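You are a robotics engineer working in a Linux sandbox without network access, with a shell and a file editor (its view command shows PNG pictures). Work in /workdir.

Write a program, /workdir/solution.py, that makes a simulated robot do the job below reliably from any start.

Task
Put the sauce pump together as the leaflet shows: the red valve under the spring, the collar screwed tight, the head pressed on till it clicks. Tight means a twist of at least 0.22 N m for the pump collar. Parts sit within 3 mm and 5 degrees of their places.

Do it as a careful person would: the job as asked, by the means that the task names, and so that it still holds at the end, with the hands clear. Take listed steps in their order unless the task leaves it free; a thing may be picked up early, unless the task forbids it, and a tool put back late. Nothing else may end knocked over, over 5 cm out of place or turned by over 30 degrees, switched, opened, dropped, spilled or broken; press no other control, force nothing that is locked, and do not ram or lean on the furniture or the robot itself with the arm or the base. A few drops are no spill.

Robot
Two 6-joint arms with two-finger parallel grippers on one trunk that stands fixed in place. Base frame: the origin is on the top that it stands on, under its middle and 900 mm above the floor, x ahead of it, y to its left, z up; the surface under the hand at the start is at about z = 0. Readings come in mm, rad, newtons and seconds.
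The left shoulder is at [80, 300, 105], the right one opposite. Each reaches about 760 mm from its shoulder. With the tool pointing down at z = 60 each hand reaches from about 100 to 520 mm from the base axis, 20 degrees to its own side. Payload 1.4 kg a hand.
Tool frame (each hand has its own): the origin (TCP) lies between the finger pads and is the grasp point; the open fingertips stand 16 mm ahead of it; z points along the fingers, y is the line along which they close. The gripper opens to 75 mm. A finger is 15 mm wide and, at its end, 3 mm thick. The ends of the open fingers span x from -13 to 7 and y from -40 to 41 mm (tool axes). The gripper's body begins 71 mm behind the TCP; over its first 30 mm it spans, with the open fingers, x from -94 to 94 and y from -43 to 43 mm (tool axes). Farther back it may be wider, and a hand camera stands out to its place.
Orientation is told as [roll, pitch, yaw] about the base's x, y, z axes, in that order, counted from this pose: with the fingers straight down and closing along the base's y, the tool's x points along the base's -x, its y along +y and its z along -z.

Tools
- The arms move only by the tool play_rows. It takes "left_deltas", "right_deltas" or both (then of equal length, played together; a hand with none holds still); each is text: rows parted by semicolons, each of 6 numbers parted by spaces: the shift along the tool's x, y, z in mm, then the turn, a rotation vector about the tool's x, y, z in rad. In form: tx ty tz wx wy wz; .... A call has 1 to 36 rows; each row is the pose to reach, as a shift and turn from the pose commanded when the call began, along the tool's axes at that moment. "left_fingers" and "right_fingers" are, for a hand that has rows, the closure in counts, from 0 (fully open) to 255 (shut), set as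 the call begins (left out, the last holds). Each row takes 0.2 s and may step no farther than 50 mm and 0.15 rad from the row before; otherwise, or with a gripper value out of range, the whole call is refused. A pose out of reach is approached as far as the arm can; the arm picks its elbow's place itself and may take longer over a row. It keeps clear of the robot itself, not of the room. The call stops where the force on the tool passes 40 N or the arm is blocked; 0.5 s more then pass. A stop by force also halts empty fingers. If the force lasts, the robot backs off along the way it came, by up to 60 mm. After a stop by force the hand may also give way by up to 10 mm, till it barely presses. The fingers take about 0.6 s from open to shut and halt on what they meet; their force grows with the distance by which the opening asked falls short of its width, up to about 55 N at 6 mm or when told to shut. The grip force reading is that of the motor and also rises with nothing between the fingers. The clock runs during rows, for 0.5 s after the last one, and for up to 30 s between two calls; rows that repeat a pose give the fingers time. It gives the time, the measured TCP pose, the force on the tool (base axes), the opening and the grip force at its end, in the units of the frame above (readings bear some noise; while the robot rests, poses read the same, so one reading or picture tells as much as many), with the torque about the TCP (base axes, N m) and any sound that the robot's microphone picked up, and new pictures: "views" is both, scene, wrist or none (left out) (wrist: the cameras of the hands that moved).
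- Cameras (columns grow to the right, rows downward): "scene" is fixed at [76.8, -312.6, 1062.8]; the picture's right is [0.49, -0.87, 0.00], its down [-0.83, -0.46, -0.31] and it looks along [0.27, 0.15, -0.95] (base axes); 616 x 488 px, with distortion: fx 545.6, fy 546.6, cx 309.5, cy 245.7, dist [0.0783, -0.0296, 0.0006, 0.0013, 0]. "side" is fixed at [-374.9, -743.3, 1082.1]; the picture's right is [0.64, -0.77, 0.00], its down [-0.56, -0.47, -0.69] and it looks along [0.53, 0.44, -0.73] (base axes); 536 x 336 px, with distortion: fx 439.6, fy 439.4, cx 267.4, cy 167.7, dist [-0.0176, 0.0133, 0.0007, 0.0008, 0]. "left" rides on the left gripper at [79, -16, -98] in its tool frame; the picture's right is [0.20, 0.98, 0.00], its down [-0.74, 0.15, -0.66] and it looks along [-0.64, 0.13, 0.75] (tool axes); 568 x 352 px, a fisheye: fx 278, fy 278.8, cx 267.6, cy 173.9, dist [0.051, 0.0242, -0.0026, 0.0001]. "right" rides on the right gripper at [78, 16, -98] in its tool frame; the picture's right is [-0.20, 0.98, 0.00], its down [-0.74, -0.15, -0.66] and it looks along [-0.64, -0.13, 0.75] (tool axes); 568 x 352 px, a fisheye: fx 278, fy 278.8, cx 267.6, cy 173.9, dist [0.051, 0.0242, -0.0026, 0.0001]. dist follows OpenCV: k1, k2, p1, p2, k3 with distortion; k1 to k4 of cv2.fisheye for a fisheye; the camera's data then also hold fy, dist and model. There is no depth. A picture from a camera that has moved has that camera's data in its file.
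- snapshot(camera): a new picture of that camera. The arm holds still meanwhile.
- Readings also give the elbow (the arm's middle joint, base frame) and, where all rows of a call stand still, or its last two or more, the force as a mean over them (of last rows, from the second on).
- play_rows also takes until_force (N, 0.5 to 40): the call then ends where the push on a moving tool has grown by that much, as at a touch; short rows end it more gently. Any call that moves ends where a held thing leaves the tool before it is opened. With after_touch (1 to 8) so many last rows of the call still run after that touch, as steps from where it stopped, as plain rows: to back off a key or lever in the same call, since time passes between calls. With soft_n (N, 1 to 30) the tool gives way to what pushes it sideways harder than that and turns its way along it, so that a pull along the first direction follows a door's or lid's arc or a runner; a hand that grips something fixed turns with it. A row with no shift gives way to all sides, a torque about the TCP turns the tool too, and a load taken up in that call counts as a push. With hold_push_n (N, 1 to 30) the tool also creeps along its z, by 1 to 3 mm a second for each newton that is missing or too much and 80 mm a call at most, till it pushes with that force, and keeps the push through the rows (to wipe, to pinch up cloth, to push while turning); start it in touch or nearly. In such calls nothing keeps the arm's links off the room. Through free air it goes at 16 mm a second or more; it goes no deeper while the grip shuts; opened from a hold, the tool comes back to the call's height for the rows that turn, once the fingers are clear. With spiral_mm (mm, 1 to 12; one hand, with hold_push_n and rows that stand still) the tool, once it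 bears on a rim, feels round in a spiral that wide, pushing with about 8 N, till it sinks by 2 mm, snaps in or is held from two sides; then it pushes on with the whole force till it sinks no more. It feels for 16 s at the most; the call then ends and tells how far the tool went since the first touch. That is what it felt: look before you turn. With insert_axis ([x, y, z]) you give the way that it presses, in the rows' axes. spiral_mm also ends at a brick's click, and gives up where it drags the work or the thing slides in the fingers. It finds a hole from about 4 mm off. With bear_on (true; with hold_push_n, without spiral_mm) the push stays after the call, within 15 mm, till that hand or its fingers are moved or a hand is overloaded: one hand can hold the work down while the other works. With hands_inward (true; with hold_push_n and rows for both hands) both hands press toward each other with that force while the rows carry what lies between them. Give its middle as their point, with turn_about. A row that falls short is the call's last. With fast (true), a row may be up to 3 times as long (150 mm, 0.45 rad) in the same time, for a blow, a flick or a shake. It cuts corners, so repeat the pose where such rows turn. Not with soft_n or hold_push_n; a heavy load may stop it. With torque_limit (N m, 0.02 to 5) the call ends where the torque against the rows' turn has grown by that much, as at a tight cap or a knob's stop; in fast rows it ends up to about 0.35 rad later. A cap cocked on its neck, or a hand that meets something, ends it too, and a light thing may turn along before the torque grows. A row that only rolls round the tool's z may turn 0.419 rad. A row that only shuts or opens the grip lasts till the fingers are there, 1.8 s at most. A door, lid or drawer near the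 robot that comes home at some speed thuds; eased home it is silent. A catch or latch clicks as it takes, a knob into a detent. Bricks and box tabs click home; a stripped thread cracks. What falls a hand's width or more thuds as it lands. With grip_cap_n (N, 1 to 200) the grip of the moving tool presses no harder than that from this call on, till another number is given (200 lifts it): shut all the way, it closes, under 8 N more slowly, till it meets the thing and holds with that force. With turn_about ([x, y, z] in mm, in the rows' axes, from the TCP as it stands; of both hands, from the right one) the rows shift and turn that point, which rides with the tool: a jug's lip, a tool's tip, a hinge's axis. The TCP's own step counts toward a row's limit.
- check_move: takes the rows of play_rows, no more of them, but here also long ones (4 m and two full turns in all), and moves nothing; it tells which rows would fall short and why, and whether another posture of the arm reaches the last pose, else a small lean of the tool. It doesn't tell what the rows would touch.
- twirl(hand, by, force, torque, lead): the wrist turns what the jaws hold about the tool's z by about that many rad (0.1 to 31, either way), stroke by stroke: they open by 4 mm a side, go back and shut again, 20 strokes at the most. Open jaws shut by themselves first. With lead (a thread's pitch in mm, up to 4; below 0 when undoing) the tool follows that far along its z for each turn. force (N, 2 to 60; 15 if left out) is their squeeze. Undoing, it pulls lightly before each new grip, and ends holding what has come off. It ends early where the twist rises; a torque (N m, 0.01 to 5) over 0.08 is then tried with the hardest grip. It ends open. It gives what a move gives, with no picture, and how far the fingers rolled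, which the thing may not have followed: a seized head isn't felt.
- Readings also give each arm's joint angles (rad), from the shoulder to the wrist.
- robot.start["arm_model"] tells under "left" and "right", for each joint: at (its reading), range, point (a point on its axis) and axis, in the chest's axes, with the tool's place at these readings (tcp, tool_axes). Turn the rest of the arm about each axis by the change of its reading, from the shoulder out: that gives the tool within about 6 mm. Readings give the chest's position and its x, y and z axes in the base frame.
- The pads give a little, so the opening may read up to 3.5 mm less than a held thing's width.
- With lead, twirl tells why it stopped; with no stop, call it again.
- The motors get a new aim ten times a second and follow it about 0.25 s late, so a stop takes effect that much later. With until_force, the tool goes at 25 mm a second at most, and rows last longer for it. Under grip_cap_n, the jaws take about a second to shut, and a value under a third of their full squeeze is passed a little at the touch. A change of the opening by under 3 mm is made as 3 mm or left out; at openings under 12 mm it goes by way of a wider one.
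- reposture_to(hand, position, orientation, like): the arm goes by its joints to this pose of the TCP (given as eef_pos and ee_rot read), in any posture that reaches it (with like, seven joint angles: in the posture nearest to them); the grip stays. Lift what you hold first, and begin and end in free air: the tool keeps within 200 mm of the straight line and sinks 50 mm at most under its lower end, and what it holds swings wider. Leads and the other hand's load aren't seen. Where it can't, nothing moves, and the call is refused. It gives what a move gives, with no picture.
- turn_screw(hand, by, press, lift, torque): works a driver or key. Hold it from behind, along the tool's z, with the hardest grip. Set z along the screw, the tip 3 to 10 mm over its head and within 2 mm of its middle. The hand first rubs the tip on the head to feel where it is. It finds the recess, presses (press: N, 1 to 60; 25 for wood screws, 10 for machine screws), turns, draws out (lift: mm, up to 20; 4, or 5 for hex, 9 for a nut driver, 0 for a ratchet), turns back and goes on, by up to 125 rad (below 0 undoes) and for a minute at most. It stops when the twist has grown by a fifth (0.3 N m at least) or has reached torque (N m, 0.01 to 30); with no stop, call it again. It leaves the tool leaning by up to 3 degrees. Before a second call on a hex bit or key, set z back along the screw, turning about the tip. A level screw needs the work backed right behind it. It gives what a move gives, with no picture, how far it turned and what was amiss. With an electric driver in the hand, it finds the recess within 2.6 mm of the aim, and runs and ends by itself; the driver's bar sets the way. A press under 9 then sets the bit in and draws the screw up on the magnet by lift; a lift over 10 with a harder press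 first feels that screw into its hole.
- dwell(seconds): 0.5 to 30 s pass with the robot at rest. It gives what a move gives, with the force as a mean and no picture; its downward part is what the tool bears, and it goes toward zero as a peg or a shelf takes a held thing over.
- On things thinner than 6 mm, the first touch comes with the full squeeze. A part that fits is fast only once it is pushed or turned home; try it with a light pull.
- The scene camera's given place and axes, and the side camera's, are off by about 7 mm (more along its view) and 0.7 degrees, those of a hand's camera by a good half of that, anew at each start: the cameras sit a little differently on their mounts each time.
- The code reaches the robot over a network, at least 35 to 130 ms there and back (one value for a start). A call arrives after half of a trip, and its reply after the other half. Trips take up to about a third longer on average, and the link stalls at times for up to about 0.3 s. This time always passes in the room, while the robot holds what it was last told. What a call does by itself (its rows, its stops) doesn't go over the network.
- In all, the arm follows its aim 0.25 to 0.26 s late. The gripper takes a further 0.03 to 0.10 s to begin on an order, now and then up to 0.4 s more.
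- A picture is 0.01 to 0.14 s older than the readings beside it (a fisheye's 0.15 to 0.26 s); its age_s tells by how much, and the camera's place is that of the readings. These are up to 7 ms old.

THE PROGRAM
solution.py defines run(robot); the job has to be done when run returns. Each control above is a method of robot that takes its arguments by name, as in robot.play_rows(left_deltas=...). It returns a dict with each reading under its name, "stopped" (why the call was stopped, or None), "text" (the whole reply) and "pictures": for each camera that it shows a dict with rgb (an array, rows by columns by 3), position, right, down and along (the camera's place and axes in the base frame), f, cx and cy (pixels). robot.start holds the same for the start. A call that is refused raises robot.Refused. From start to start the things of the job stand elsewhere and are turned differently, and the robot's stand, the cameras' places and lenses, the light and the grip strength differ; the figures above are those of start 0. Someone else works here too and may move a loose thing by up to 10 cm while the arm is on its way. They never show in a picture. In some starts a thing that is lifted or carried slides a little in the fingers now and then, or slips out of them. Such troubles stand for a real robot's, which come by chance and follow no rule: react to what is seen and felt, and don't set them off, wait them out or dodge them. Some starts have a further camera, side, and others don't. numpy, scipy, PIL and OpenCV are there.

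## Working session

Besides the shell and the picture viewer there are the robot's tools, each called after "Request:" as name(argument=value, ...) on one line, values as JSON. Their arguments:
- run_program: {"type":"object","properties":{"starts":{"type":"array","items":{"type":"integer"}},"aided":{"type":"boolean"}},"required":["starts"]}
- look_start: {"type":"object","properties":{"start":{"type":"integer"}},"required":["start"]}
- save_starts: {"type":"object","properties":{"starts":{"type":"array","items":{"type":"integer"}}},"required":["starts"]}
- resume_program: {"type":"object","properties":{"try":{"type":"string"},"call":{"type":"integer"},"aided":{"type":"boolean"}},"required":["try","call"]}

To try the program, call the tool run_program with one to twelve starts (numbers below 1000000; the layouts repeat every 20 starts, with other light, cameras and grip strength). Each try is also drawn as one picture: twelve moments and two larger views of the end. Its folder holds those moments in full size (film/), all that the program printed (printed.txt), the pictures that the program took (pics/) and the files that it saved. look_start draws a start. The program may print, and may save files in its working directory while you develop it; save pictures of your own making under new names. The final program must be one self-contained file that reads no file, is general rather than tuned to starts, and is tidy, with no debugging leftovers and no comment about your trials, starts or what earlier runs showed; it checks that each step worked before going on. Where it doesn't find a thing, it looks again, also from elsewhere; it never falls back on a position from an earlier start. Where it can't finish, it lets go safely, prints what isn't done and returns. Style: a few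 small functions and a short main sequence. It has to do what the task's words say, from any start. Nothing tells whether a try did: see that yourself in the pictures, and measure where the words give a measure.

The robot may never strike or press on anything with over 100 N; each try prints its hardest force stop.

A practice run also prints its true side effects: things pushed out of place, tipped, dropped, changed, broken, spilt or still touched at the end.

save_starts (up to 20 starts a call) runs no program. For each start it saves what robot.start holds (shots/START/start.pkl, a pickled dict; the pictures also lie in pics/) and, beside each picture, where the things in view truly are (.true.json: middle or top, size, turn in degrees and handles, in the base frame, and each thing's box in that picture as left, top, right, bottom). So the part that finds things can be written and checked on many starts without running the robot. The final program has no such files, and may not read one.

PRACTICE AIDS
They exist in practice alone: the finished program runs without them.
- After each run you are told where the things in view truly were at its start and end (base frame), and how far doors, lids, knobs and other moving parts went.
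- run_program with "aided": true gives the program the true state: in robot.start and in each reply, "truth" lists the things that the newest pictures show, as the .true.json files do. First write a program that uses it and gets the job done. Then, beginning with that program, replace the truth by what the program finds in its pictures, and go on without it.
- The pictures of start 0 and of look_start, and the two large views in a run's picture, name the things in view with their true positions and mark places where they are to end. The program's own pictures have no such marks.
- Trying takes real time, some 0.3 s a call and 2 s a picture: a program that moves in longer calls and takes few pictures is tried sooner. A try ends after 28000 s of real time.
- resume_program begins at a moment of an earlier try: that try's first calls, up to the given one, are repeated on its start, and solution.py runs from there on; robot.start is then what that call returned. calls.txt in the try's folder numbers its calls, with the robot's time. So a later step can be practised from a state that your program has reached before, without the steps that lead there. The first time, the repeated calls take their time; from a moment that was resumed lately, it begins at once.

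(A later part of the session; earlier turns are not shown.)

View /workdir/v/a.png

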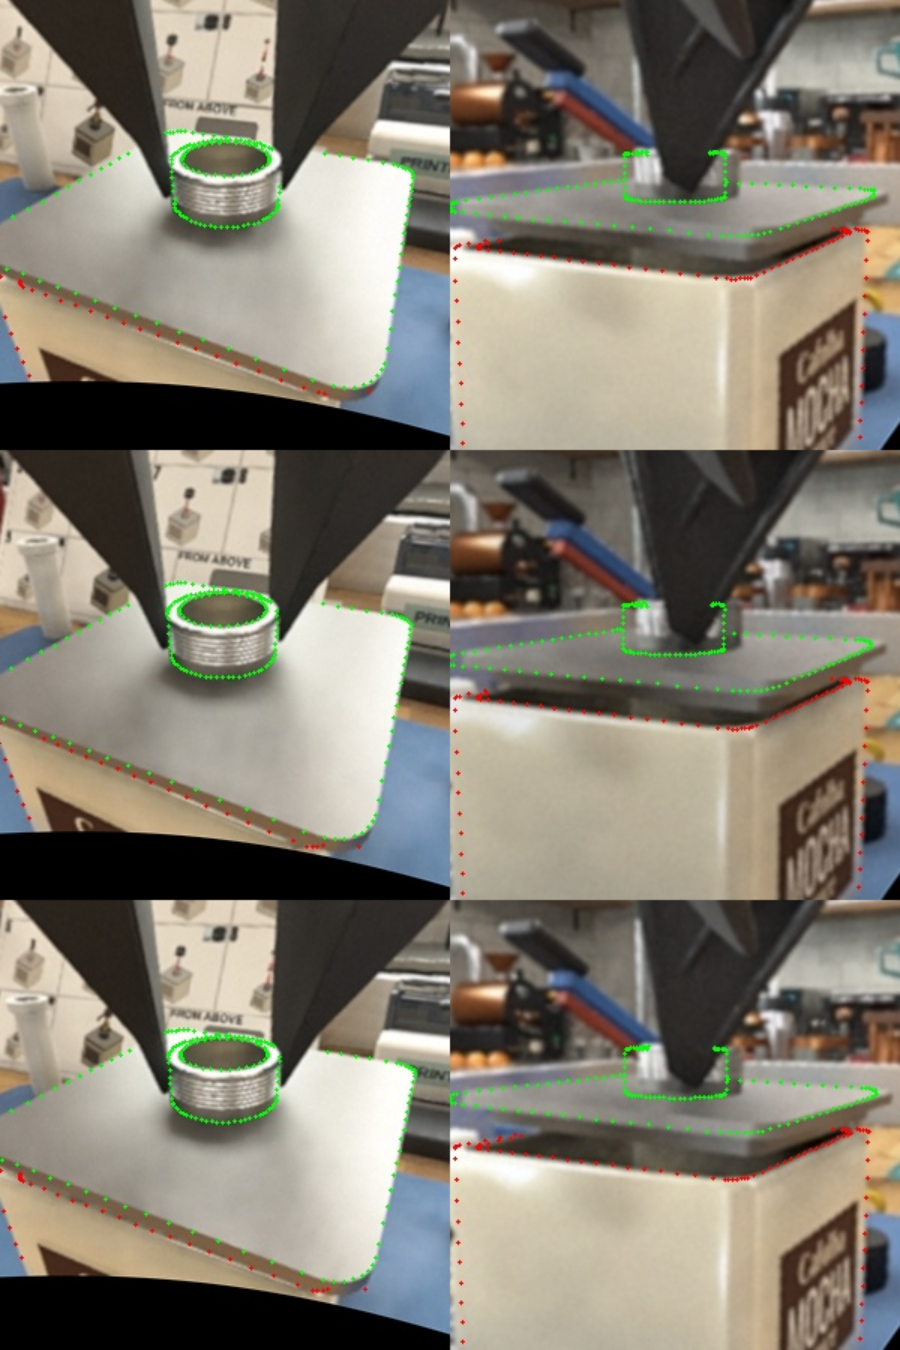

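```bash
cd /workdir && wc -l src/*.py && cat src/a_core.py src/b_shapes.py
```

```text
   498 src/a_core.py
   256 src/b_shapes.py
   294 src/c_see.py
   107 src/d_calib.py
   234 src/e_plan.py
   248 src/f_job.py
   450 src/g_work.py
    24 src/h_main.py
  2111 total
"""Puts the sauce pump together: lid, barrel, valve, spring, plunger, collar, two rings and the head.

Lengths are in mm and angles in rad. A pose is a 4x4 matrix in the base frame; most helpers also take stacks of them.
"""
import itertools
from contextlib import suppress
from dataclasses import dataclass, replace
from functools import cache, cached_property, lru_cache

import cv2
import numpy as np
from numpy.linalg import inv, norm
from scipy.spatial import ConvexHull
from scipy.spatial.transform import Rotation

X, Y, Z = np.eye(3)
DEG = np.pi / 180


class Trouble(Exception):
    """A step did not work out."""


class NoWay(Trouble):
    """There is no free way to a place."""


SETBACKS = Trouble, ValueError, IndexError  # the latter two come of pictures or poses that nothing can be made of


# ---------------------------------------------------------------- geometry

def shift(vector):
    vector = np.asarray(vector, float)
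    pose = np.tile(np.eye(4), vector.shape[:-1] + (1, 1))
    pose[..., :3, 3] = vector
    return pose


def turn(axis, angle):
    vector = np.asarray(angle, float)[..., None] * axis
    pose = shift(0 * vector)
    pose[..., :3, :3] = Rotation.from_rotvec(vector.reshape(-1, 3)).as_matrix().reshape(vector.shape + (3,))
    return pose


def from_row(row):
    """The pose for a shift and a rotation vector."""
    return shift(row[..., :3]) @ turn(row[..., 3:], 1.0)


def to_row(pose):
    return np.concatenate([pose[..., :3, 3], Rotation.from_matrix(pose[..., :3, :3]).as_rotvec()], -1)


def place(pose):
    return pose[..., :3, 3]


def yaw(pose):
    return np.arctan2(pose[..., 1, 0], pose[..., 0, 0])


def tilt(pose):
    return np.arccos(np.clip(pose[..., 2, 2], -1, 1))


def apply(pose, points):
    return points @ np.swapaxes(pose[..., :3, :3], -1, -2) + pose[..., None, :3, 3]


def unit(vector):
    return vector / np.maximum(norm(vector, axis=-1, keepdims=True), 1e-9)


def ramp(value, low, high):
    return np.clip((value - low) / (high - low), 0, 1)


def wrap(angle, period=2 * np.pi):
    return (angle + period / 2) % period - period / 2


def grid(*values):
    return [mesh.ravel() for mesh in np.meshgrid(*values, indexing="ij")]


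def robust_step(residuals, x, rounds=8):
    """Improves x, whose prior is the unit normal, by one linearisation; residuals well over 0.5 count as outliers."""
    here = residuals(x)
    slopes = np.transpose([(residuals(x + 1e-3 * axis) - here) / 1e-3 for axis in np.eye(len(x))])
    step = 0 * x
    for _ in range(rounds):
        weighted = slopes.T * (1 / (1 + ((here + slopes @ step) / 0.5) ** 2))
        step = -np.linalg.solve(weighted @ slopes + np.eye(len(x)), weighted @ here + x)
    return x + step


def tool_pose(position, heading, lean, roll=0.0):
    """The fingers point down, swung by lean towards the compass direction heading."""
    return shift(position) @ turn(Z, heading) @ turn(Y, np.pi - lean) @ turn(Z, roll)


# ---------------------------------------------------------------- kinematics

SIDES = {"left": 1, "right": -1}
LOWEST = np.array([-2.58, -1.535, 0.6, -1.535, 0.035, -2.059])  # a straighter elbow is too unsteady
HIGHEST = np.array([2.58, 2.059, 3.054, 1.535, 3.106, 2.059])
BACKLASH = np.array([0.04, 0.03, 0, 0.1, 0.18, 0.18]) * DEG  # how far a joint trails its reading
STICTION = np.array([0.08, 0.2, 0.12, 0.56, 0.53, 0.55]) * DEG  # how far the reading trails the command
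COMPLIANCE = np.array([0.2, 0.18, 0.14, 2.1, 2.1, 2.1]) * DEG / 1000  # how far a joint yields to each N mm
RUN_UP = np.array([0.35, 0.5, 0.7, 0, 0, 0]) * DEG  # a swing that gets the big joints sliding
UPPER_ARM, FOREARM, WRIST, HAND = np.array([[0, 0, 264], [-60, 0, 245], [0, 0, 73.7], [44, 0, 166.5]])
PINCH = np.array([-1.0, 0, 8])  # the point of the pads that is laid on a part's axis
FINGERTIP = np.array([0, 0, 14.5])
BULGES = np.array([(x, y, z) for x, half, zs in ((-99, 47, (-101, -52)), (98, 36, (-122, -80))) for y in (-half, 0, half) for z in zs])


def links(side, joints):
    """Frames of shoulder, elbow, forearm's end, wrist and tool; side is 1 for the left arm and -1 for the right."""
    q = np.moveaxis(joints, -1, 0)
    shoulder = shift([60, 300 * side, 105]) @ turn(Z, -side * q[0]) @ shift(20 * X) @ turn(Y, q[1])
    elbow = shoulder @ shift(UPPER_ARM) @ turn(Y, q[2])
    forearm = elbow @ shift(FOREARM) @ turn(Y, q[3])
    wrist = forearm @ shift(WRIST) @ turn(X, side * (np.pi / 2 - q[4]))
    return shoulder, elbow, forearm, wrist, wrist @ turn(Z, -side * q[5]) @ shift(HAND)


def solve_joints(side, tool):
    """Inverse kinematics; NaN where the arm is too short."""
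    wrist = place(tool @ shift(-HAND)) - [60, 300 * side, 105]
    heading = np.arctan2(wrist[..., 1], wrist[..., 0])
    axes = turn(Z, -heading) @ tool
    pitch = np.arctan2(axes[..., 0, 2], axes[..., 2, 2]) % (2 * np.pi)
    out = norm(wrist[..., :2], axis=-1) - 20 - WRIST[2] * np.sin(pitch)
    up = wrist[..., 2] - WRIST[2] * np.cos(pitch)
    a, b, crank = norm(UPPER_ARM), norm(FOREARM), np.arctan2(FOREARM[0], FOREARM[2])
    cosine = (out ** 2 + up ** 2 - a * a - b * b) / (2 * a * b)
    bend = np.arccos(np.where(abs(cosine) <= 1, cosine, np.nan))
    shoulder = np.arctan2(out, up) - np.arctan2(b * np.sin(bend), a + b * cosine)
    return np.stack([-side * heading, shoulder, bend - crank, pitch - shoulder - bend + crank,
                     np.pi / 2 + side * np.arcsin(np.clip(axes[..., 1, 2], -1, 1)),
                     -side * np.arctan2(axes[..., 1, 0], axes[..., 1, 1])], -1)


# ---------------------------------------------------------------- cameras

def camera_pose(picture):
    pose = shift(picture["position"])
    pose[:3, :3] = Rotation.from_matrix(np.transpose([picture[key] for key in ("right", "down", "along")])).as_matrix()
    return pose


@dataclass(eq=False)
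class View:
    """A picture with its camera's pose and with the joints, tool poses and openings of both arms at that moment."""
    camera: str
    picture: dict
    pose: np.ndarray
    joints: dict
    hands: dict
    balance: np.ndarray  # the gains that take the camera's colour cast away

    def project(self, points, pose=None):
        pose = self.pose if pose is None else pose
        x, y, z = np.moveaxis((points - place(pose)) @ pose[:3, :3], -1, 0)
        lens = self.picture
        if lens["model"] == "fisheye":
            radius = np.hypot(x, y) + 1e-9
            angle = np.minimum(np.arctan2(radius, z), 1.6)
            scale = angle * np.polyval([*lens["dist"][3::-1], 1], angle ** 2) / radius
            u, v = x * scale, y * scale
        else:
            k1, k2, p1, p2, k3 = lens["dist"]
            x, y = x / np.maximum(z, 1), y / np.maximum(z, 1)
            square = np.minimum(x * x + y * y, 1.5)
            scale = np.polyval([k3, k2, k1, 1], square)
            u = x * scale + 2 * p1 * x * y + p2 * (square + 2 * x * x)
            v = y * scale + 2 * p2 * x * y + p1 * (square + 2 * y * y)
        return np.stack([lens["f"] * u + lens["cx"], lens["fy"] * v + lens["cy"]], -1)

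    def move_to(self, pose):
        """Takes the hand's camera, and that hand with it, to lie elsewhere."""
        tool, opening = self.hands[self.camera]
        self.pose, self.hands[self.camera] = pose, (pose @ inv(self.pose) @ tool, opening)

    def rays(self, pixels):
        """Unit directions in the camera's frame."""
        lens = self.picture
        matrix = np.array([[lens["f"], 0, lens["cx"]], [0, lens["fy"], lens["cy"]], [0, 0, 1]])
        undistort = cv2.fisheye.undistortPoints if lens["model"] == "fisheye" else cv2.undistortPoints
        flat = undistort(np.array(pixels, float).reshape(-1, 1, 2), matrix, np.array(lens["dist"], float))[:, 0]
        return unit(np.c_[flat, np.ones(len(flat))])


def sample(image, pixels):
    """Interpolated values; NaN outside the picture."""
    flat = np.ascontiguousarray(pixels, np.float32).reshape(-1, 2)
    rows = np.resize(flat, (len(flat) // 512 + 1, 512, 2))
    values = cv2.remap(image, rows, None, cv2.INTER_LINEAR, borderValue=[np.nan] * 4)
    return values.reshape(-1, *image.shape[2:])[:len(flat)].reshape(pixels.shape[:-1] + image.shape[2:])


def pixels_across(view, points, outwards, along, pose=None):
    """Pixels of edge points, and the edge's unit normals in the picture on the side that outwards points to."""
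    pixels, out, ahead = (view.project(points + 0.2 * step, pose) for step in (0, outwards, along))
    normals = unit(ahead - pixels)[..., ::-1] * [1, -1]
    return pixels, normals * np.where(((out - pixels) * normals).sum(-1, keepdims=True) < 0, -1, 1)


def strongest_step(strength, offsets, spread):
    """For each row of edge strengths: the offset of the best peak near zero, and that peak's height."""
    strength = np.nan_to_num(strength)
    before, here, after = strength[:, :-2], strength[:, 1:-1], strength[:, 2:]
    peaks = np.where((here >= before) & (here > after) & (before != 0) & (after != 0), np.maximum(here, 0), 0)
    best = np.arange(len(peaks)), (np.sqrt(peaks) * np.exp(-0.5 * (offsets[1:-1] / spread) ** 2)).argmax(1)
    bulge = np.minimum(before[best] - 2 * here[best] + after[best], -1e-9)
    fraction = np.clip(0.5 * (before[best] - after[best]) / bulge, -0.5, 0.5)
    return offsets[1:-1][best[1]] + fraction * (offsets[1] - offsets[0]), peaks[best]


# ---------------------------------------------------------------- arms

class ArmModel:
    """How an arm and its camera truly lie at given readings.

    The error holds 6 joint offsets, 6 numbers for the camera's mount, the shoulder's sag and a shift of the base."""

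    def __init__(self, side, mount, error):
        self.side, self.mount, self.error = side, mount @ from_row(error[6:12]), error
        home = solve_joints(side, tool_pose([400, 297 * side, 130], 0, 0))
        wrong, right = place(links(side, np.array([home + self.offsets(home), home]))[-1])
        self.base = shift(error[13:] + right - wrong)

    def offsets(self, joints):
        return self.error[:6] + (self.error[12] + 0.002) * (np.sin(joints[..., 1:2]) - 0.3) * np.eye(6)[1]

    def links(self, joints):
        return [self.base @ link for link in links(self.side, joints + self.offsets(joints))]

    def tool(self, joints):
        return self.links(joints)[-1]

    def solve(self, tool):
        joints = solve_joints(self.side, inv(self.base) @ tool)
        return joints - self.offsets(joints - self.error[:6])


def room(joints, wide=70):
    """How far these joints are from the nearest limit. The wrist also has to stay ahead of the shoulder's upright axis,
    and the hand's bulges that wide of the upper arm's."""
    shoulder, *_, tool = links(1, np.nan_to_num(joints))
    bulges = apply(inv(shoulder) @ tool, BULGES)
    apart = norm(bulges - np.clip(bulges, 0, UPPER_ARM), axis=-1).min(-1)
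    pitches = np.cumsum(joints[..., 1:4], -1)
    ahead = np.sin(pitches) @ [UPPER_ARM[2], FOREARM[2], WRIST[2]] + FOREARM[0] * np.cos(pitches[..., 1])
    limits = np.minimum(joints - LOWEST, HIGHEST - joints).min(-1)
    return np.nan_to_num(np.min([limits, (ahead - 25) / 200, (apart - wide) / 200], axis=0), nan=-9)


class Arm:
    """One arm: its readings, and moves to true poses."""

    def __init__(self, rig, name, side):
        self.rig, self.name, self.side = rig, name, side
        self.read_joints = solve_joints(side, self.read_pose())
        self.slack, self.extra = np.zeros((2, 6))  # the backlash taken up, and what commands have on top to beat friction
        self.aim = self.joints()  # where the present command takes the joints if nothing is in the way
        self.drawn_mount = inv(self.read_pose()) @ camera_pose(rig.robot.start["pictures"][name])
        self.model = ArmModel(side, self.drawn_mount, np.zeros(16))
        self.load = self.hold = self.source = None  # the part in the fingers, its pose in the tool's frame, where it was
        self.mishaps = []  # joints at or on the way to which something went wrong

    def reading(self, key):
        return np.array(self.rig.reply[f"{self.name}_{key}"])

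    def read_pose(self):
        roll, pitch, heading = self.reading("ee_rot")
        return shift(self.reading("eef_pos")) @ turn(Z, heading) @ turn(Y, pitch) @ turn(X, roll) @ turn(Y, np.pi)

    def update(self):
        moved = solve_joints(self.side, self.read_pose()) - self.read_joints
        self.slack, self.read_joints = np.clip(self.slack + moved, -BACKLASH, BACKLASH), self.read_joints + moved
        if self.load:
            self.load.pose = self.pose() @ self.hold

    def joints(self):
        return self.read_joints - self.slack

    def pose(self):
        return self.model.tool(self.joints())

    def opening(self):
        return float(self.reading("opening"))

    def rows(self, commands):
        """As text: the rows that lead from the first of these joints through the others."""
        tools = links(self.side, np.array(commands))[-1]
        rows = to_row(inv(tools[0]) @ tools[1:])
        for before, row in itertools.pairwise(rows):
            row[3:] -= 2 * np.pi * unit(row[3:]) * (norm(row[3:] - before[3:]) > np.pi)
        return ";".join(" ".join(f"{value:.4f}" for value in row) for row in rows)

    def play(self, path, opening=None, gain=6, trust=1.0, **options):
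        """One call through these joints, allowing for backlash and stiction.

        Trust is how far the readings after it tell where the command lies; in touch they do not."""
        most, commands = BACKLASH + STICTION, [self.aim + self.extra]
        for before, joints in itertools.pairwise([self.aim, *path]):
            self.extra = np.clip(self.extra + gain * (joints - before), -most, most)
            commands.extend(self.between(commands[-1], joints + self.extra, 1.15))
        if opening is not None:
            options[self.name + "_fingers"] = int(round(255 * (1 - opening / 75)))
        reply = self.rig.call("play_rows", **{self.name + "_deltas": self.rows(commands)}, **options)
        if reply["stopped"]:
            self.extra, trust = self.slack, 1.0
        self.aim = path[-1] + trust * (self.joints() - path[-1])
        if self.load and self.opening() < 4:
            lost, self.load = self.load, None
            raise Trouble(f"the {lost.name} slipped out of the fingers")
        return reply

    def between(self, start, end, stride=1.0):
        """Evenly spaced joints after start, up to end; with a stride of about 1 they can be rows."""
        tools = links(self.side, np.linspace(start, end, 17))[-1]
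        moves = to_row(inv(tools[:-1]) @ tools[1:])
        count = 16 * max(norm(moves[:, :3], axis=1).max() / 33, norm(moves[:, 3:], axis=1).max() / 0.095) / stride
        return np.linspace(start, end, int(count) + 2)[1:]

    def through(self, waypoints):
< truncated lines 341-488 >
... some joints."""
        other, path = self.other(arm), arm.through(waypoints)
        path = path[::-len(path) // 28][::-1]
        moves = {arm: [*path] + [path[-1]] * len(then), other: [other.aim] * len(path) + [*then]}
        try:
            reply = self.robot.check_move(**{each.name + "_deltas": each.rows([each.aim, *rows]) for each, rows in moves.items()})
        except self.robot.Refused:
            return False
        return "every row is in reach" in reply["text"]

    def look(self, camera):
        picture = self.robot.snapshot(camera=camera)["pictures"][camera]
        if camera in self.arms:
            pose = self.arms[camera].pose() @ self.arms[camera].model.mount
        else:
            pose = camera_pose(picture) @ from_row(self.scene_error)
        return View(camera, picture, pose, {name: arm.joints() for name, arm in self.arms.items()},
                    {name: (arm.pose(), arm.opening()) for name, arm in self.arms.items()}, self.balance[camera])

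    def other(self, arm):
        return self.arms["right" if arm.name == "left" else "left"]
# ---------------------------------------------------------------- shapes

class Solid:
    """The convex hull of some corners, with points spread along its edges."""

    def __init__(self, corners, colour=None):
        self.corners, self.colour = np.array(corners, float), colour
        self.centre = self.corners.mean(0)
        self.radius = norm(self.corners - self.centre, axis=1).max()
        hull = ConvexHull(self.corners)
        self.planes, normals, samples = np.unique(hull.equations.round(5), axis=0), hull.equations[:, :3], []
        for face, k in zip(*np.nonzero(hull.neighbors > np.arange(len(normals))[:, None])):
            other = hull.neighbors[face, k]
            if normals[face] @ normals[other] < 0.9999:
                a, b = self.corners[np.delete(hull.simplices[face], k)]
                count = int(norm(b - a) / max(3, self.radius / 12)) + 1
                samples += [(a + (i + 0.5) / count * (b - a), (b - a) / count, normals[face], normals[other])
                            for i in range(count)]
        self.points, self.along, *self.faces = np.moveaxis(np.array(samples), 1, 0)

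    @cached_property
    def skin(self):
        """Points spread over the surface."""
        spacing, triangles = np.clip(self.radius / 9, 4, 14), self.corners[ConvexHull(self.corners).simplices]
        shares = np.array([(a, b, 24 - a - b) for a in range(25) for b in range(25 - a)]) / 24
        points = np.vstack([self.corners, *(shares @ triangles)])
        return points[np.unique(np.round(points / spacing), axis=0, return_index=True)[1]]

    def moved(self, pose):
        return Solid(apply(pose, self.corners), self.colour)

    def distance(self, points, within):
        """Negative inside; from outside a lower bound, which is a close one within that distance."""
        distance = norm(points - self.centre, axis=-1) - self.radius
        near = distance < within
        distance[near] = (points[near] @ self.planes[:, :3].T + self.planes[:, 3]).max(-1)
        return distance

    def hides(self, eye, points, depth=1.0):
        """Whether the line from the eye to each point, drawn out by depth, passes through the solid."""
        lines, middle = points - eye, self.centre - eye
        hidden = (lines @ middle) ** 2 > (lines ** 2).sum(-1) * (middle @ middle - self.radius ** 2)
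        if hidden.any():
            slope = lines[hidden] @ self.planes[:, :3].T + 1e-12
            meet = -(eye @ self.planes[:, :3].T + self.planes[:, 3] + 0.05) / slope
            enter, leave = np.where(slope < 0, meet, 0).max(-1), np.where(slope > 0, meet, depth).min(-1)
            hidden[hidden] = np.maximum(enter, 0) < np.minimum(leave, depth)
        return hidden


def slab(width, depth, corner, low, high, colour=None):
    """An upright block with rounded corners."""
    angles = (np.arange(32) + 0.5) * np.pi / 16
    round_ = np.c_[np.cos(angles), np.sin(angles)]
    rim = np.sign(round_) * [width / 2 - corner, depth / 2 - corner] + 1.002 * corner * round_
    return Solid([(*point, z) for point in rim for z in (low, high)], colour)


def disc(width, low, high, colour=None):
    return slab(width, width, width / 2, low, high, colour)


def lathe(colour, *profile):
    """A round solid from pairs of width and height."""
    return Solid(np.vstack([disc(width, z, z + 1).corners[::2] for width, z in profile]), colour)


def hole(width, height):
    return disc(width, height - 0.05, height + 0.05, "hole")


def box(x, y, z, colour=None):
    return Solid(list(itertools.product(x, y, z)), colour)


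@dataclass(eq=False)
class Thing:
    name: str
    solids: list
    pose: np.ndarray = None
    berth: float = 1.0  # how wide a berth it is given, compared with other things

    def outline(self, eye):
        """Where each coloured solid ends as seen from the eye: its colour and, in the thing's frame, the points,
        the outward directions and the steps along the edge."""
        eye = place(inv(self.pose) @ shift(eye))
        for solid in (solid for solid in self.solids if solid.colour):
            facing = [((eye - solid.points) * normals).sum(1) > 0 for normals in solid.faces]
            rim = np.nonzero(facing[0] != facing[1])[0]
            for other in (other for other in self.solids if other is not solid):
                rim = rim[~other.hides(eye, solid.points[rim], 9 if other.colour == solid.colour else 1)]
            yield solid.colour, solid.points[rim], sum(solid.faces)[rim], solid.along[rim]

    def hides(self, eye, points):
        eye, points = place(inv(self.pose) @ shift(eye)), apply(inv(self.pose), points)
        return np.any([solid.hides(eye, points) for solid in self.solids], axis=0)

    def distance(self, points, within=30.0):
        local = apply(inv(self.pose), points)
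        return np.min([solid.distance(local, within) for solid in self.solids], axis=0)

    def at(self, pose):
        return replace(self, pose=pose)


def clearance(movers, obstacles, enough=12.0):
    """The narrowest gap, counted in berths, for each pose in the movers' stacks of poses."""
    gaps = np.full(len(movers[0].pose), enough)
    pieces = [(mover, solid) for mover in movers for solid in mover.solids]
    centres = np.array([place(mover.pose @ shift(solid.centre)) for mover, solid in pieces])
    for obstacle in obstacles:
        for (mover, solid), distance in zip(pieces, obstacle.distance(centres)):
            berth, attached = obstacle.berth * mover.berth, (mover.name, obstacle.name) == ("shoulder", "feet")
            near = np.flatnonzero((distance - solid.radius < gaps * berth) & (gaps > -5) & (not attached))
            for some in (near[begin:begin + 30] for begin in range(0, len(near), 30)):
                gap = obstacle.distance(apply(mover.pose[some], solid.skin), enough * berth).min(-1) / berth
                gaps[some] = np.minimum(gaps[some], gap)
    return gaps


FINGER = np.array([(5.94, 0, 14.53), (5.94, 2.6, 14.53), (-6.11, 0, 14.53), (-6.11, 2.6, 14.53), (-18.63, 0, 0.53),
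                   (-18.63, 4, 0.53), (6.57, 6.93, -12.85), (7.23, 16.75, -38), (7.3, 0, -57), (7.3, 16.75, -57),
                   (-66, 0, -57), (-66, 9, -57)])
FINGERS = [Solid(FINGER), Solid(FINGER * [1, -1, 1])]
PALM = box((-99, 26), (-47, 47), (-101, -52))
BODY = [disc(62, -135, -80).moved(shift(-44 * X)),
        box((-20, 70), (-22, 22), (-112, -88)), box((58, 98), (-36, 36), (-122, -80)),
        box((-80, -8), (-42, 42), (-200, -130))]
LINKS = [box((-48, 48), (-50, 50), (150, 305)), box((-95, -22), (-38, 38), (-30, 245)), box((-38, 38), (-42, 42), (-35, 100))]
SHOULDER = box((-50, 50), (-42, 42), (10, 150))


def hand(tool, opening):
    fingers = [Thing("finger", [finger], tool @ shift(sign * opening / 2 * Y)) for finger, sign in zip(FINGERS, (1, -1))]
    return fingers + [Thing("palm", [PALM], tool), Thing("body", BODY, tool)]


def hands(view):
    """What of the grippers can get in a picture's way."""
    pieces = [(name, piece) for name in SIDES for piece in hand(*view.hands[name])]
    return [piece for name, piece in pieces if (name, piece.name) != (view.camera, "body")]


def limbs(arm, joints, opening):
    """The hand and the arm's links, as things."""
    frames = arm.model.links(joints)
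    return [*hand(frames[-1], opening), *(Thing("link", [link], frame) for link, frame in zip(LINKS, frames)),
            Thing("shoulder", [SHOULDER], frames[0], 0.3)]


BOARD_TOP, BOARD_COLOUR = 12.0, np.array([100, 130, 161])
SOCKETS = [disc(width, 0, height).moved(shift([x, y, BOARD_TOP]))
           for x, y, width, height in ((75, -125, 30, 8), (75, 125, 38, 16), (75, -200, 10, 14))]
BOARD = [slab(260, 620, 14, 0, BOARD_TOP, "blue"), *SOCKETS]
PLUNGER_SOCKET = np.array([75, -125, BOARD_TOP])
BEHIND = [Solid([(x, y, z) for x, z in ((190, 0), (360, 270), (420, 270), (420, 0)) for y in (0, 490)]),  # the leaflet
          box((175, 260), (-150, -45), (0, 28)), box((224, 400), (-165, -25), (0, 102)),  # the printer
          box((97, 400), (-545, -345), (0, 58)), box((240, 400), (-620, -245), (0, 230)),  # the sealer
          box((15, 130), (325, 550), (0, 105)), box((110, 400), (440, 800), (0, 330))]  # jars and the grinder


def fixtures(board):
    """What stands fast: the top, the board with its sockets, the robot's feet, and room for what is behind the board."""
    feet = [disc(width, 0, height).moved(shift([x, y, 0]))
            for x, y, width, height in ((0, 0, 110, 600), (60, 300, 110, 150), (60, -300, 110, 150))]
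    return [Thing("top", [box((-300, 900), (-900, 900), (-50, -1.5))], np.eye(4), 0.3),
            Thing("board", [slab(266, 626, 14, 0, BOARD_TOP - 1)], board.pose, 0.3), Thing("behind", BEHIND, board.pose, 0.7),
            Thing("sockets", SOCKETS, board.pose), Thing("feet", feet, np.eye(4))]


@dataclass
class Gate:
    """Where a rim of a part has to pass a rim of one that is in place."""
    target: str
    own: float  # the two rims' heights in their parts' frames
    other: float
    depth: float  # how far the part is led in
    inside: float  # how far it has to go to be surely past the rim
    force: float = 7.0  # the push that this may take
    feel: tuple = (3.5, 5)  # how widely to feel about for the opening
    catch: float = 0.0  # how far off the middle it may be for a harder push to be of use
    blocked: float = 0.0  # how far the part that went in before may still stick out there
    narrows: float = 0.0  # how much lower the way is narrowest


@dataclass(eq=False)
class Part(Thing):
    """A part of the pump; its frame lies in the middle of its underside. Heights on the pump count from the
    crock's underside, and the crock's label and the head's spout point along x."""
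    grips: tuple = ()  # where it can be held: height and width, best first
    turns: int = 24  # in how many positions about its axis it is the same
    gates: tuple = ()  # the narrow places that it has to pass
    mouth: float = 0.0  # its height when just clear of the pump
    free: float = 0.0  # the height from which it can be let go
    seat: float = 0.0  # its height when home
    spare: float = 2.0  # how much higher it may be left
    sway: float = 1.5  # by about how many degrees it can lean there
    lean: float = 4.0  # by how many degrees it may be left leaning
    force: float = 8.0  # the hardest push that it is given
    reversible: bool = False
    peg: bool = False  # it goes into a hole that the fingers cannot follow it into

    @property
    def middle(self):
        return self.solids[0].centre * Z

    @property
    def length(self):
        return max(solid.corners[:, 2].max() for solid in self.solids)


NECK_TOP, BARREL_TOP = 120.0, 130.0
SUNK = ("valve", "spring")  # these are only set into the barrel; the plunger takes them home


@cache
def joined(first, *others):
    """The solids of these parts as they sit on the pump, in the first one's frame."""
    return first.solids + [solid.moved(shift((part.seat - first.seat) * Z)) for part in others for solid in part.solids]


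def pump_parts():
    """The parts in the leaflet's order."""
    spout = disc(7.3, 15, 59, "brown").moved(shift(15.3 * Z) @ turn(Y, 90 * DEG))
    nozzle = disc(7, 0, 9, "brown").moved(shift([58, 0, 15.3]) @ turn(Y, 142 * DEG))
    ring = dict(solids=[disc(24, 0, 12, "yellow"), hole(13, 0), hole(13, 12)], grips=((11, 24), (13, 24), (6, 24)),
                gates=(Gate("plunger", 0, 95, 20, 15, narrows=10),), mouth=197, free=178, spare=3, lean=6, reversible=True)
    parts = [
        Part("crock", [slab(110, 110, 8, 1, 99, "cream"), slab(111.5, 111.5, 8, 0, 100, "pale"),
                       slab(100, 100, 6, 100, 100.1, "hole")], turns=1),
        Part("lid", [slab(114, 114, 10, 9, 11, "white"), slab(113, 113, 10, 6, 9), slab(98, 98, 8, 0, 6),
                     disc(35.5, 11, 26, "steel"), hole(28, 26.5)],
             grips=((23, 36), (25, 36)), turns=4, gates=(Gate("crock", 0, 100, 6, 3),),
             mouth=100, free=94, seat=94, spare=3.3, lean=1.9),
        Part("barrel", [lathe("white", (24, 0), (28, 2), (28, 86)), disc(35, 86, 96, "white"), hole(22.4, 96)],
             grips=((95, 35), (68, 28), (50, 28), (32, 28), (14, 28)), gates=(Gate("lid", 0, 26, 14, 3, 9, (2.5,), 2.2),),
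             mouth=120, free=103, seat=34, sway=0.4, force=24, peg=True),
        Part("valve", [lathe("red", (17, 0), (20.5, 1.7), (20.5, 14.3), (17, 16))], grips=((17, 21), (15, 21), (8, 21)),
             gates=(Gate("barrel", 0, 96, 7, 1.5, 13, (), 2.2),),
             mouth=130, free=126, seat=40, spare=90, force=16, reversible=True, peg=True),
        Part("spring", [disc(20, 0, 46, "coil")], grips=((42, 20), (25, 20)),
             gates=(Gate("barrel", 0, 96, 10, 5.5, 15, (), 1.3, 11),),
             mouth=130, free=100, seat=56, spare=48, force=29, reversible=True, peg=True),
        Part("plunger", [disc(20.5, 0, 17.5, "black"), disc(22, 7, 11.7, "white"),
                         disc(12, 17.5, 85, "steel"), lathe("steel", (7.7, 85), (7.7, 93), (5, 95))],
             grips=((58, 12), (72, 12)), gates=(Gate("barrel", 0, 96, 10, 5, 25, (), 1.3, 14),),
             mouth=130, free=104, seat=102, spare=4, sway=5, lean=12, force=33, peg=True),
        Part("collar", [disc(46, 0, 26, "black"), hole(12.8, 26), hole(36, 0)], grips=((17, 46), (21, 46), (13, 46)),
             gates=(Gate("plunger", 22, 95, 20, 15, narrows=10), Gate("barrel", 0, 96, 8, 4)),
             mouth=197, free=121, seat=108),
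        Part("first ring", **ring, seat=134),
        Part("second ring", **ring, seat=146),
        Part("head", [lathe("brown", (33, 0), (34, 0.5), (34, 19.9), (30, 23.3)), spout, nozzle], grips=((14, 34), (18, 34)),
             turns=1, gates=(Gate("plunger", 0, 95, 9, 4, 15, (2.5, 4), 2.2),),
             mouth=197, free=188, seat=188, spare=3, sway=7, lean=3, force=28)]
    return {part.name: part for part in parts}
```

```bash
cd /workdir && cat src/e_plan.py
```

```text
# ---------------------------------------------------------------- planning

TIGHT = 0.42  # the twist that is given to the collar, in N m
BACK_OFF, LIFT, SPARE = 55.0, 35.0, 15.0  # the way in along the fingers, the way up, and the opening beyond a part's width
HOVER = 5.0  # how high over a rim a part is lined up with it
GRAZING = -100
SPINS = turn(Z, np.arange(0, 360, 15) * DEG)


@dataclass
class Grasps:
    """Ways to hold a part, as arrays over heading and kind: the tool in the part's frame, the width held, and merit."""
    tools: np.ndarray
    widths: np.ndarray
    merits: np.ndarray


@cache
def grasps_of(part, heading=0, more=0):
    """Across the part's axis at each of its grips and at any lean, and by its two ends. Heading and more, in degrees,
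    give the grasps in between."""
    kinds = [(height, width, lean + more, 0, rank) for rank, (height, width) in enumerate(part.grips) for lean in range(-145, 146, 10)]
    kinds += [(part.middle[2], part.length, 90, roll, 4) for roll in (-90, 90) if part.length < 50]
    height, width, lean, roll, rank = np.array(kinds, float).T
    tools = SPINS[:, None] @ tool_pose(height[:, None] * Z, heading * DEG, lean * DEG, roll * DEG) @ shift(-PINCH)
    widths = np.tile(width, (len(SPINS), 1))
    unlike, spout = len(SPINS) // part.turns, abs(tools[..., 0, 1]) * (part.name == "head")  # how near it is to a finger
    gaps = clearance(hand(tools[:unlike].reshape(-1, 4, 4), widths[:unlike].reshape(-1, 1) + 3), [part.at(np.eye(4))], 1.0)
    free = (np.resize(gaps, widths.shape) > 0.7) & (spout < 0.75)
    return Grasps(tools, widths, np.float32(np.where(free, -rank - 3 * spout ** 2, -np.inf)))


def ease(arm, stations, wanted, obstacles):
    """How comfortably the arm takes all stations, each a pair of tool poses and openings; -inf where it cannot,
    far below zero where it might graze something or itself, and lower near its mishaps."""
    joints = np.array([arm.model.solve(tools[wanted]) for tools, _ in stations])
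    slack, folded = room(joints, 36).min(0), room(joints).min(0) < 0.04
    gaps = np.where(slack > 0.04, 10.0, -9)
    for q, (_, openings) in zip(joints, stations):
        open_ = gaps > -4.5
        if open_.any():
            movers = limbs(arm, q[open_], np.minimum(openings[wanted][open_, None], 75))
            gaps[open_] = np.minimum(gaps[open_], clearance(movers, obstacles, 10.0))
    mishaps = sum(np.exp(-4 * norm(joints - mishap, axis=-1).min(0) ** 2) for mishap in arm.mishaps)
    comfort = np.minimum(slack, 0.3) / 0.1 + gaps / 2 + GRAZING * ((gaps < 3) * (1.3 - gaps / 20) + 0.7 * folded) - 7 * mishaps ** 2
    scores = np.full(wanted.shape, -np.inf, np.float32)
    scores[wanted] = np.where(gaps > -4.5, comfort, -np.inf)
    return scores


def ease_at_rest(arms, pose, grasps, obstacles):
    """For each arm and grasp: the ease of taking a part up from this pose, or of setting it down there."""
    tools, opening = pose @ grasps.tools, grasps.widths + SPARE
    stations = [(tools @ shift(-back * Z), opening + 75 * (back > 30)) for back in (0, 10, 22, BACK_OFF)]
    stations.append((shift(LIFT * Z) @ tools, grasps.widths))
    lean = np.pi - tilt(tools)
    wanted = np.isfinite(grasps.merits).any(0) & (lean < 50 * DEG + place(tools)[..., 2] / 150)
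    return np.array([ease(arm, stations, wanted, obstacles) - abs(lean - 20 * DEG) / (30 * DEG) for arm in arms], np.float32)


def lowest_hold(part, tools):
    """How far down on the pump the part can be carried, with the tool held like this in the part's frame."""
    fingertips = apply(tools, FINGER[:6])[..., 2].min(-1)
    return np.maximum(part.seat, (part.mouth if part.peg else part.seat) + 1.7 - fingertips)


def arrival(part):
    """The height on the pump to which a part is brought before it is looked at."""
    return part.mouth + 16 + part.gates[0].blocked / 2


def in_reach(arm, *tools):
    return [joints for joints in map(arm.model.solve, tools) if room(joints) > 0]


def way_in(arm, part, pump, tool):
    """Joints that the arm may take as it puts a part on the pump: on arrival, when pushing, and when backed off."""
    high, low = (pump @ shift(height * Z) @ tool for height in (arrival(part), lowest_hold(part, tool)))
    return in_reach(arm, high, shift(-20 * Z) @ low, low @ shift(-BACK_OFF * Z))


def steep(arm, grasps):
    """Whether the hand's camera looks down on the part rather than at its side."""
    return unit(place(grasps.tools @ arm.model.mount - grasps.tools @ shift(PINCH)))[..., 2] > np.cos(38 * DEG)


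def ease_at_pump(arms, part, crock, grasps, obstacles):
    """The same for putting it on the pump. It is better if the hand's camera sees what the part goes into, and if
    the other arm can look along the line on which the fingers close, as a part may swing about that line."""
    height, lean = lowest_hold(part, grasps.tools), np.pi - tilt(grasps.tools)
    low, high = crock @ shift(height[..., None] * Z) @ grasps.tools, crock @ shift(arrival(part) * Z) @ grasps.tools
    opening = grasps.widths + SPARE
    stations = [(low, opening), (high, grasps.widths), (low @ shift(-BACK_OFF * Z), opening)]
    wanted = np.isfinite(grasps.merits) & (height <= part.free) & (lean < 110 * DEG) & (abs(grasps.tools[..., 2, 1]) < 0.5)
    below = place(inv(grasps.tools @ arms[0].model.mount) @ shift(-12 * Z))
    unseen = ramp(abs(np.arctan2(below[..., 1], below[..., 2])), 28 * DEG, 36 * DEG)
    merits = -abs(lean - 20 * DEG) / (20 * DEG) - 3 * steep(arms[0], grasps) - 4 * unseen
    return np.array([ease(arm, stations, wanted, obstacles) + merits
                     + 3 * abs(low[..., :2, 1] @ unit(place(crock)[:2] - [80, -300 * arm.side])) for arm in arms], np.float32)


def spun(eases):
    """The eases for each of the SPINS that the part may be given."""
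    return np.array([np.roll(eases, -k, -2) for k in range(len(SPINS))])


def same_poses(part, pose):
    return [pose] + part.reversible * [pose @ shift(2 * part.middle) @ turn(X, np.pi)]


@dataclass
class Carry:
    """One taking up and setting down: the part as it lies and as it is to lie, and the tool in its frame."""
    score: float
    arm: Arm
    start: np.ndarray
    end: np.ndarray
    tool: np.ndarray
    width: float


def best_carry(arms, grasps, starts, taking, ends, putting):
    """Taking and putting hold the eases at each of the starts and ends."""
    scores = np.array(taking)[:, None] + putting + grasps.merits
    start, end, arm, *grasp = np.unravel_index(scores.argmax(), scores.shape)
    return Carry(scores.max(), arms[arm], starts[start], ends[end], grasps.tools[tuple(grasp)], grasps.widths[tuple(grasp)])


def stops_at(spot, arms, part, board, grasps, obstacles):
    """Ways to leave a part at a spot: upright, tipped so that it falls upright, or on its side.

    For each: its poses over all spins, the ease of putting it so, and of taking it up again."""
    def eases(way):
        pose = resting(part, shift(spot) @ way @ shift(-part.middle), board)
        fits = clearance([part.at(pose @ SPINS)], obstacles) > 1
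        return pose @ SPINS, spun(ease_at_rest(arms, pose, grasps, obstacles)) + np.float32(np.where(fits, 0, -np.inf))[:, None, None, None]

    poses, upright = eases(np.eye(4))
    stops = [(poses, upright + 6, upright)]
    for spin in SPINS[::3]:
        if part.length < 30:
            stops.append((*eases(spin @ turn(Y, 30 * DEG) @ inv(spin)), upright))
        if part.name != "lid":
            poses, lying = eases(spin @ turn(Y, -90 * DEG))
            stops.append((poses, lying - 2, lying))
    return stops


def free_spots(part, board, things):
    """Places on the board with room all round for the part and a hand, the roomiest first."""
    spots = apply(board.pose, np.transpose(grid(np.arange(-80, 81, 20), np.arange(-250, 251, 25), [BOARD_TOP])))
    gaps = np.min([thing.distance(spots + 14 * Z) for thing in things if thing.name not in ("top", "board")], axis=0)
    gaps, chosen = np.minimum(gaps, 90) - norm(spots - place(part.pose), axis=1) / 20, []
    for spot in spots[np.argsort(-gaps)]:
        if all(norm(spot - other) > 90 for other in chosen):
            chosen.append(spot)
    return chosen[:3]


def cramped(crock):
    """Whether the crock, in these poses, is so near an arm's foot that the hands cannot get round it."""
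    return norm(abs(place(crock)[..., :2]) - [60, 300], axis=-1) < 195


def firm_place(crock, board, things):
    """A pose near by to which the crock can be taken, well on the board and with room all round; None if there is none."""
    level = shift(place(crock.pose) * [1, 1, 0] + BOARD_TOP * Z) @ turn(Z, yaw(crock.pose))
    moves = np.transpose(grid(np.arange(-120, 121, 8), np.arange(-120, 121, 8), [0]))
    inside = (board.solids[0].corners.max(0) - abs(place(inv(board.pose) @ shift(moves) @ level)))[:, :2].min(1)
    things = [thing for thing in things if thing.name not in ("top", "board")]
    gaps = np.array([clearance([crock.at(shift(share * moves) @ level)], things, 40.0) for share in (0.33, 0.67, 1)])
    possible = (inside > 32) & (gaps.min(0) > 10) & ~cramped(shift(moves) @ level)
    scores = np.where(possible, gaps[-1] + np.minimum(inside, 46) - norm(moves, axis=1) / 10, -np.inf)
    return shift(moves[scores.argmax()]) @ level if possible.any() else None


def wall_grasps():
    """Ways to hold the crock by the middle of a wall."""
    side, heading, lean = grid(np.arange(4) * 90 * DEG, [-90 * DEG, 90 * DEG], np.arange(5, 46, 5) * DEG)
    tools = turn(Z, side) @ tool_pose([53, 0, 87], heading, lean) @ shift(-PINCH)
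    return Grasps(tools[None], np.full((1, len(tools)), 5.75), np.zeros((1, len(tools))))


def axis_grasps(arms, crock, leans, heights, opening, obstacles):
    """For each arm and lean: the tool poses all round the pump at the first height, and its ease at all heights."""
    for arm, lean in itertools.product(arms, leans):
        tools = [crock @ tool_pose(height * Z, np.arange(72) * 5 * DEG, lean * DEG) @ shift(-PINCH) for height in heights]
        stations = [(poses, np.full(72, opening)) for poses in (*tools, tools[0] @ shift(-BACK_OFF * Z))]
        yield arm, tools[0], ease(arm, stations, np.ones(72, bool), obstacles) - lean / 5


def route(arm, goal, obstacles, wide=25):
    """Joints to pass on a free way to the goal: straight, or raised at the shoulder, or by ever wider detours.
    It keeps that wide of things, or half as wide if it must."""
    def gaps(path):
        movers = limbs(arm, path, arm.opening() if arm.load else 75)
        if arm.load:
            movers.append(arm.load.at(arm.model.tool(path) @ arm.hold))
        return clearance(movers, obstacles, 30.0)

    def free(a, b):
        path = arm.between(a, b, 0.4)
        from_ends = norm(place(arm.model.tool(path))[:, None] - place(arm.model.tool(ends)), axis=-1)
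        needed = np.minimum((np.minimum(at_ends, 22) - 3 + wide / 200 * from_ends).min(1), wide)
        return room(path).min() > min(0.02, room(ends).min() - 0.01) and (gaps(path) >= needed).all()

    ends, random = np.array([arm.joints(), goal]), np.random.default_rng(0)
    at_ends, trees = gaps(ends), [[[ends[0]]], [[goal]]]
    if free(*ends):
        return [goal]
    for attempt in range(150):
        own, other = trees[attempt % 2], trees[1 - attempt % 2]
        way = own[random.integers(len(own)) * (attempt > 20)]
        stop = way[-1] - min(0.12 * (attempt // 2 + 1), 0.6) * np.eye(6)[1] if attempt < 10 else \
            way[-1] + random.normal([0, -0.2, 0, 0, 0, 0], 0.3)
        if free(way[-1], stop):
            own.append(way + [stop])
            for rest in sorted(other, key=lambda rest: norm(rest[-1] - stop))[:3]:
                if free(stop, rest[-1]):
                    return (own[-1] + rest[::-1])[::1 - 2 * (attempt % 2)][1:]
    if wide > 20:
        return route(arm, goal, obstacles, wide / 2)
    raise NoWay(f"the {arm.name} arm has no free way")


def lookouts(arm, target, near):
    """Joints from which the arm's camera sees a point just beyond its fingertips or to the picture's side, from that
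    near or farther; with whether it is to the side."""
    aside, heading, lean, roll, farther = grid([0, -0.7, 0.75], np.arange(0, 360, 12) * DEG, np.arange(5, 70, 10) * DEG,
                                               np.arange(-100, 101, 50) * DEG, [0, 30, 60, 100, 150])
    seen = apply(arm.model.mount, (near + farther[:, None]) * unit(np.outer(aside, X) + [0, -0.24, 1]))
    joints = arm.model.solve(tool_pose(target, heading, lean, roll) @ shift(-seen))
    possible = room(joints) > 0.08
    return joints[possible], aside[possible] != 0
```

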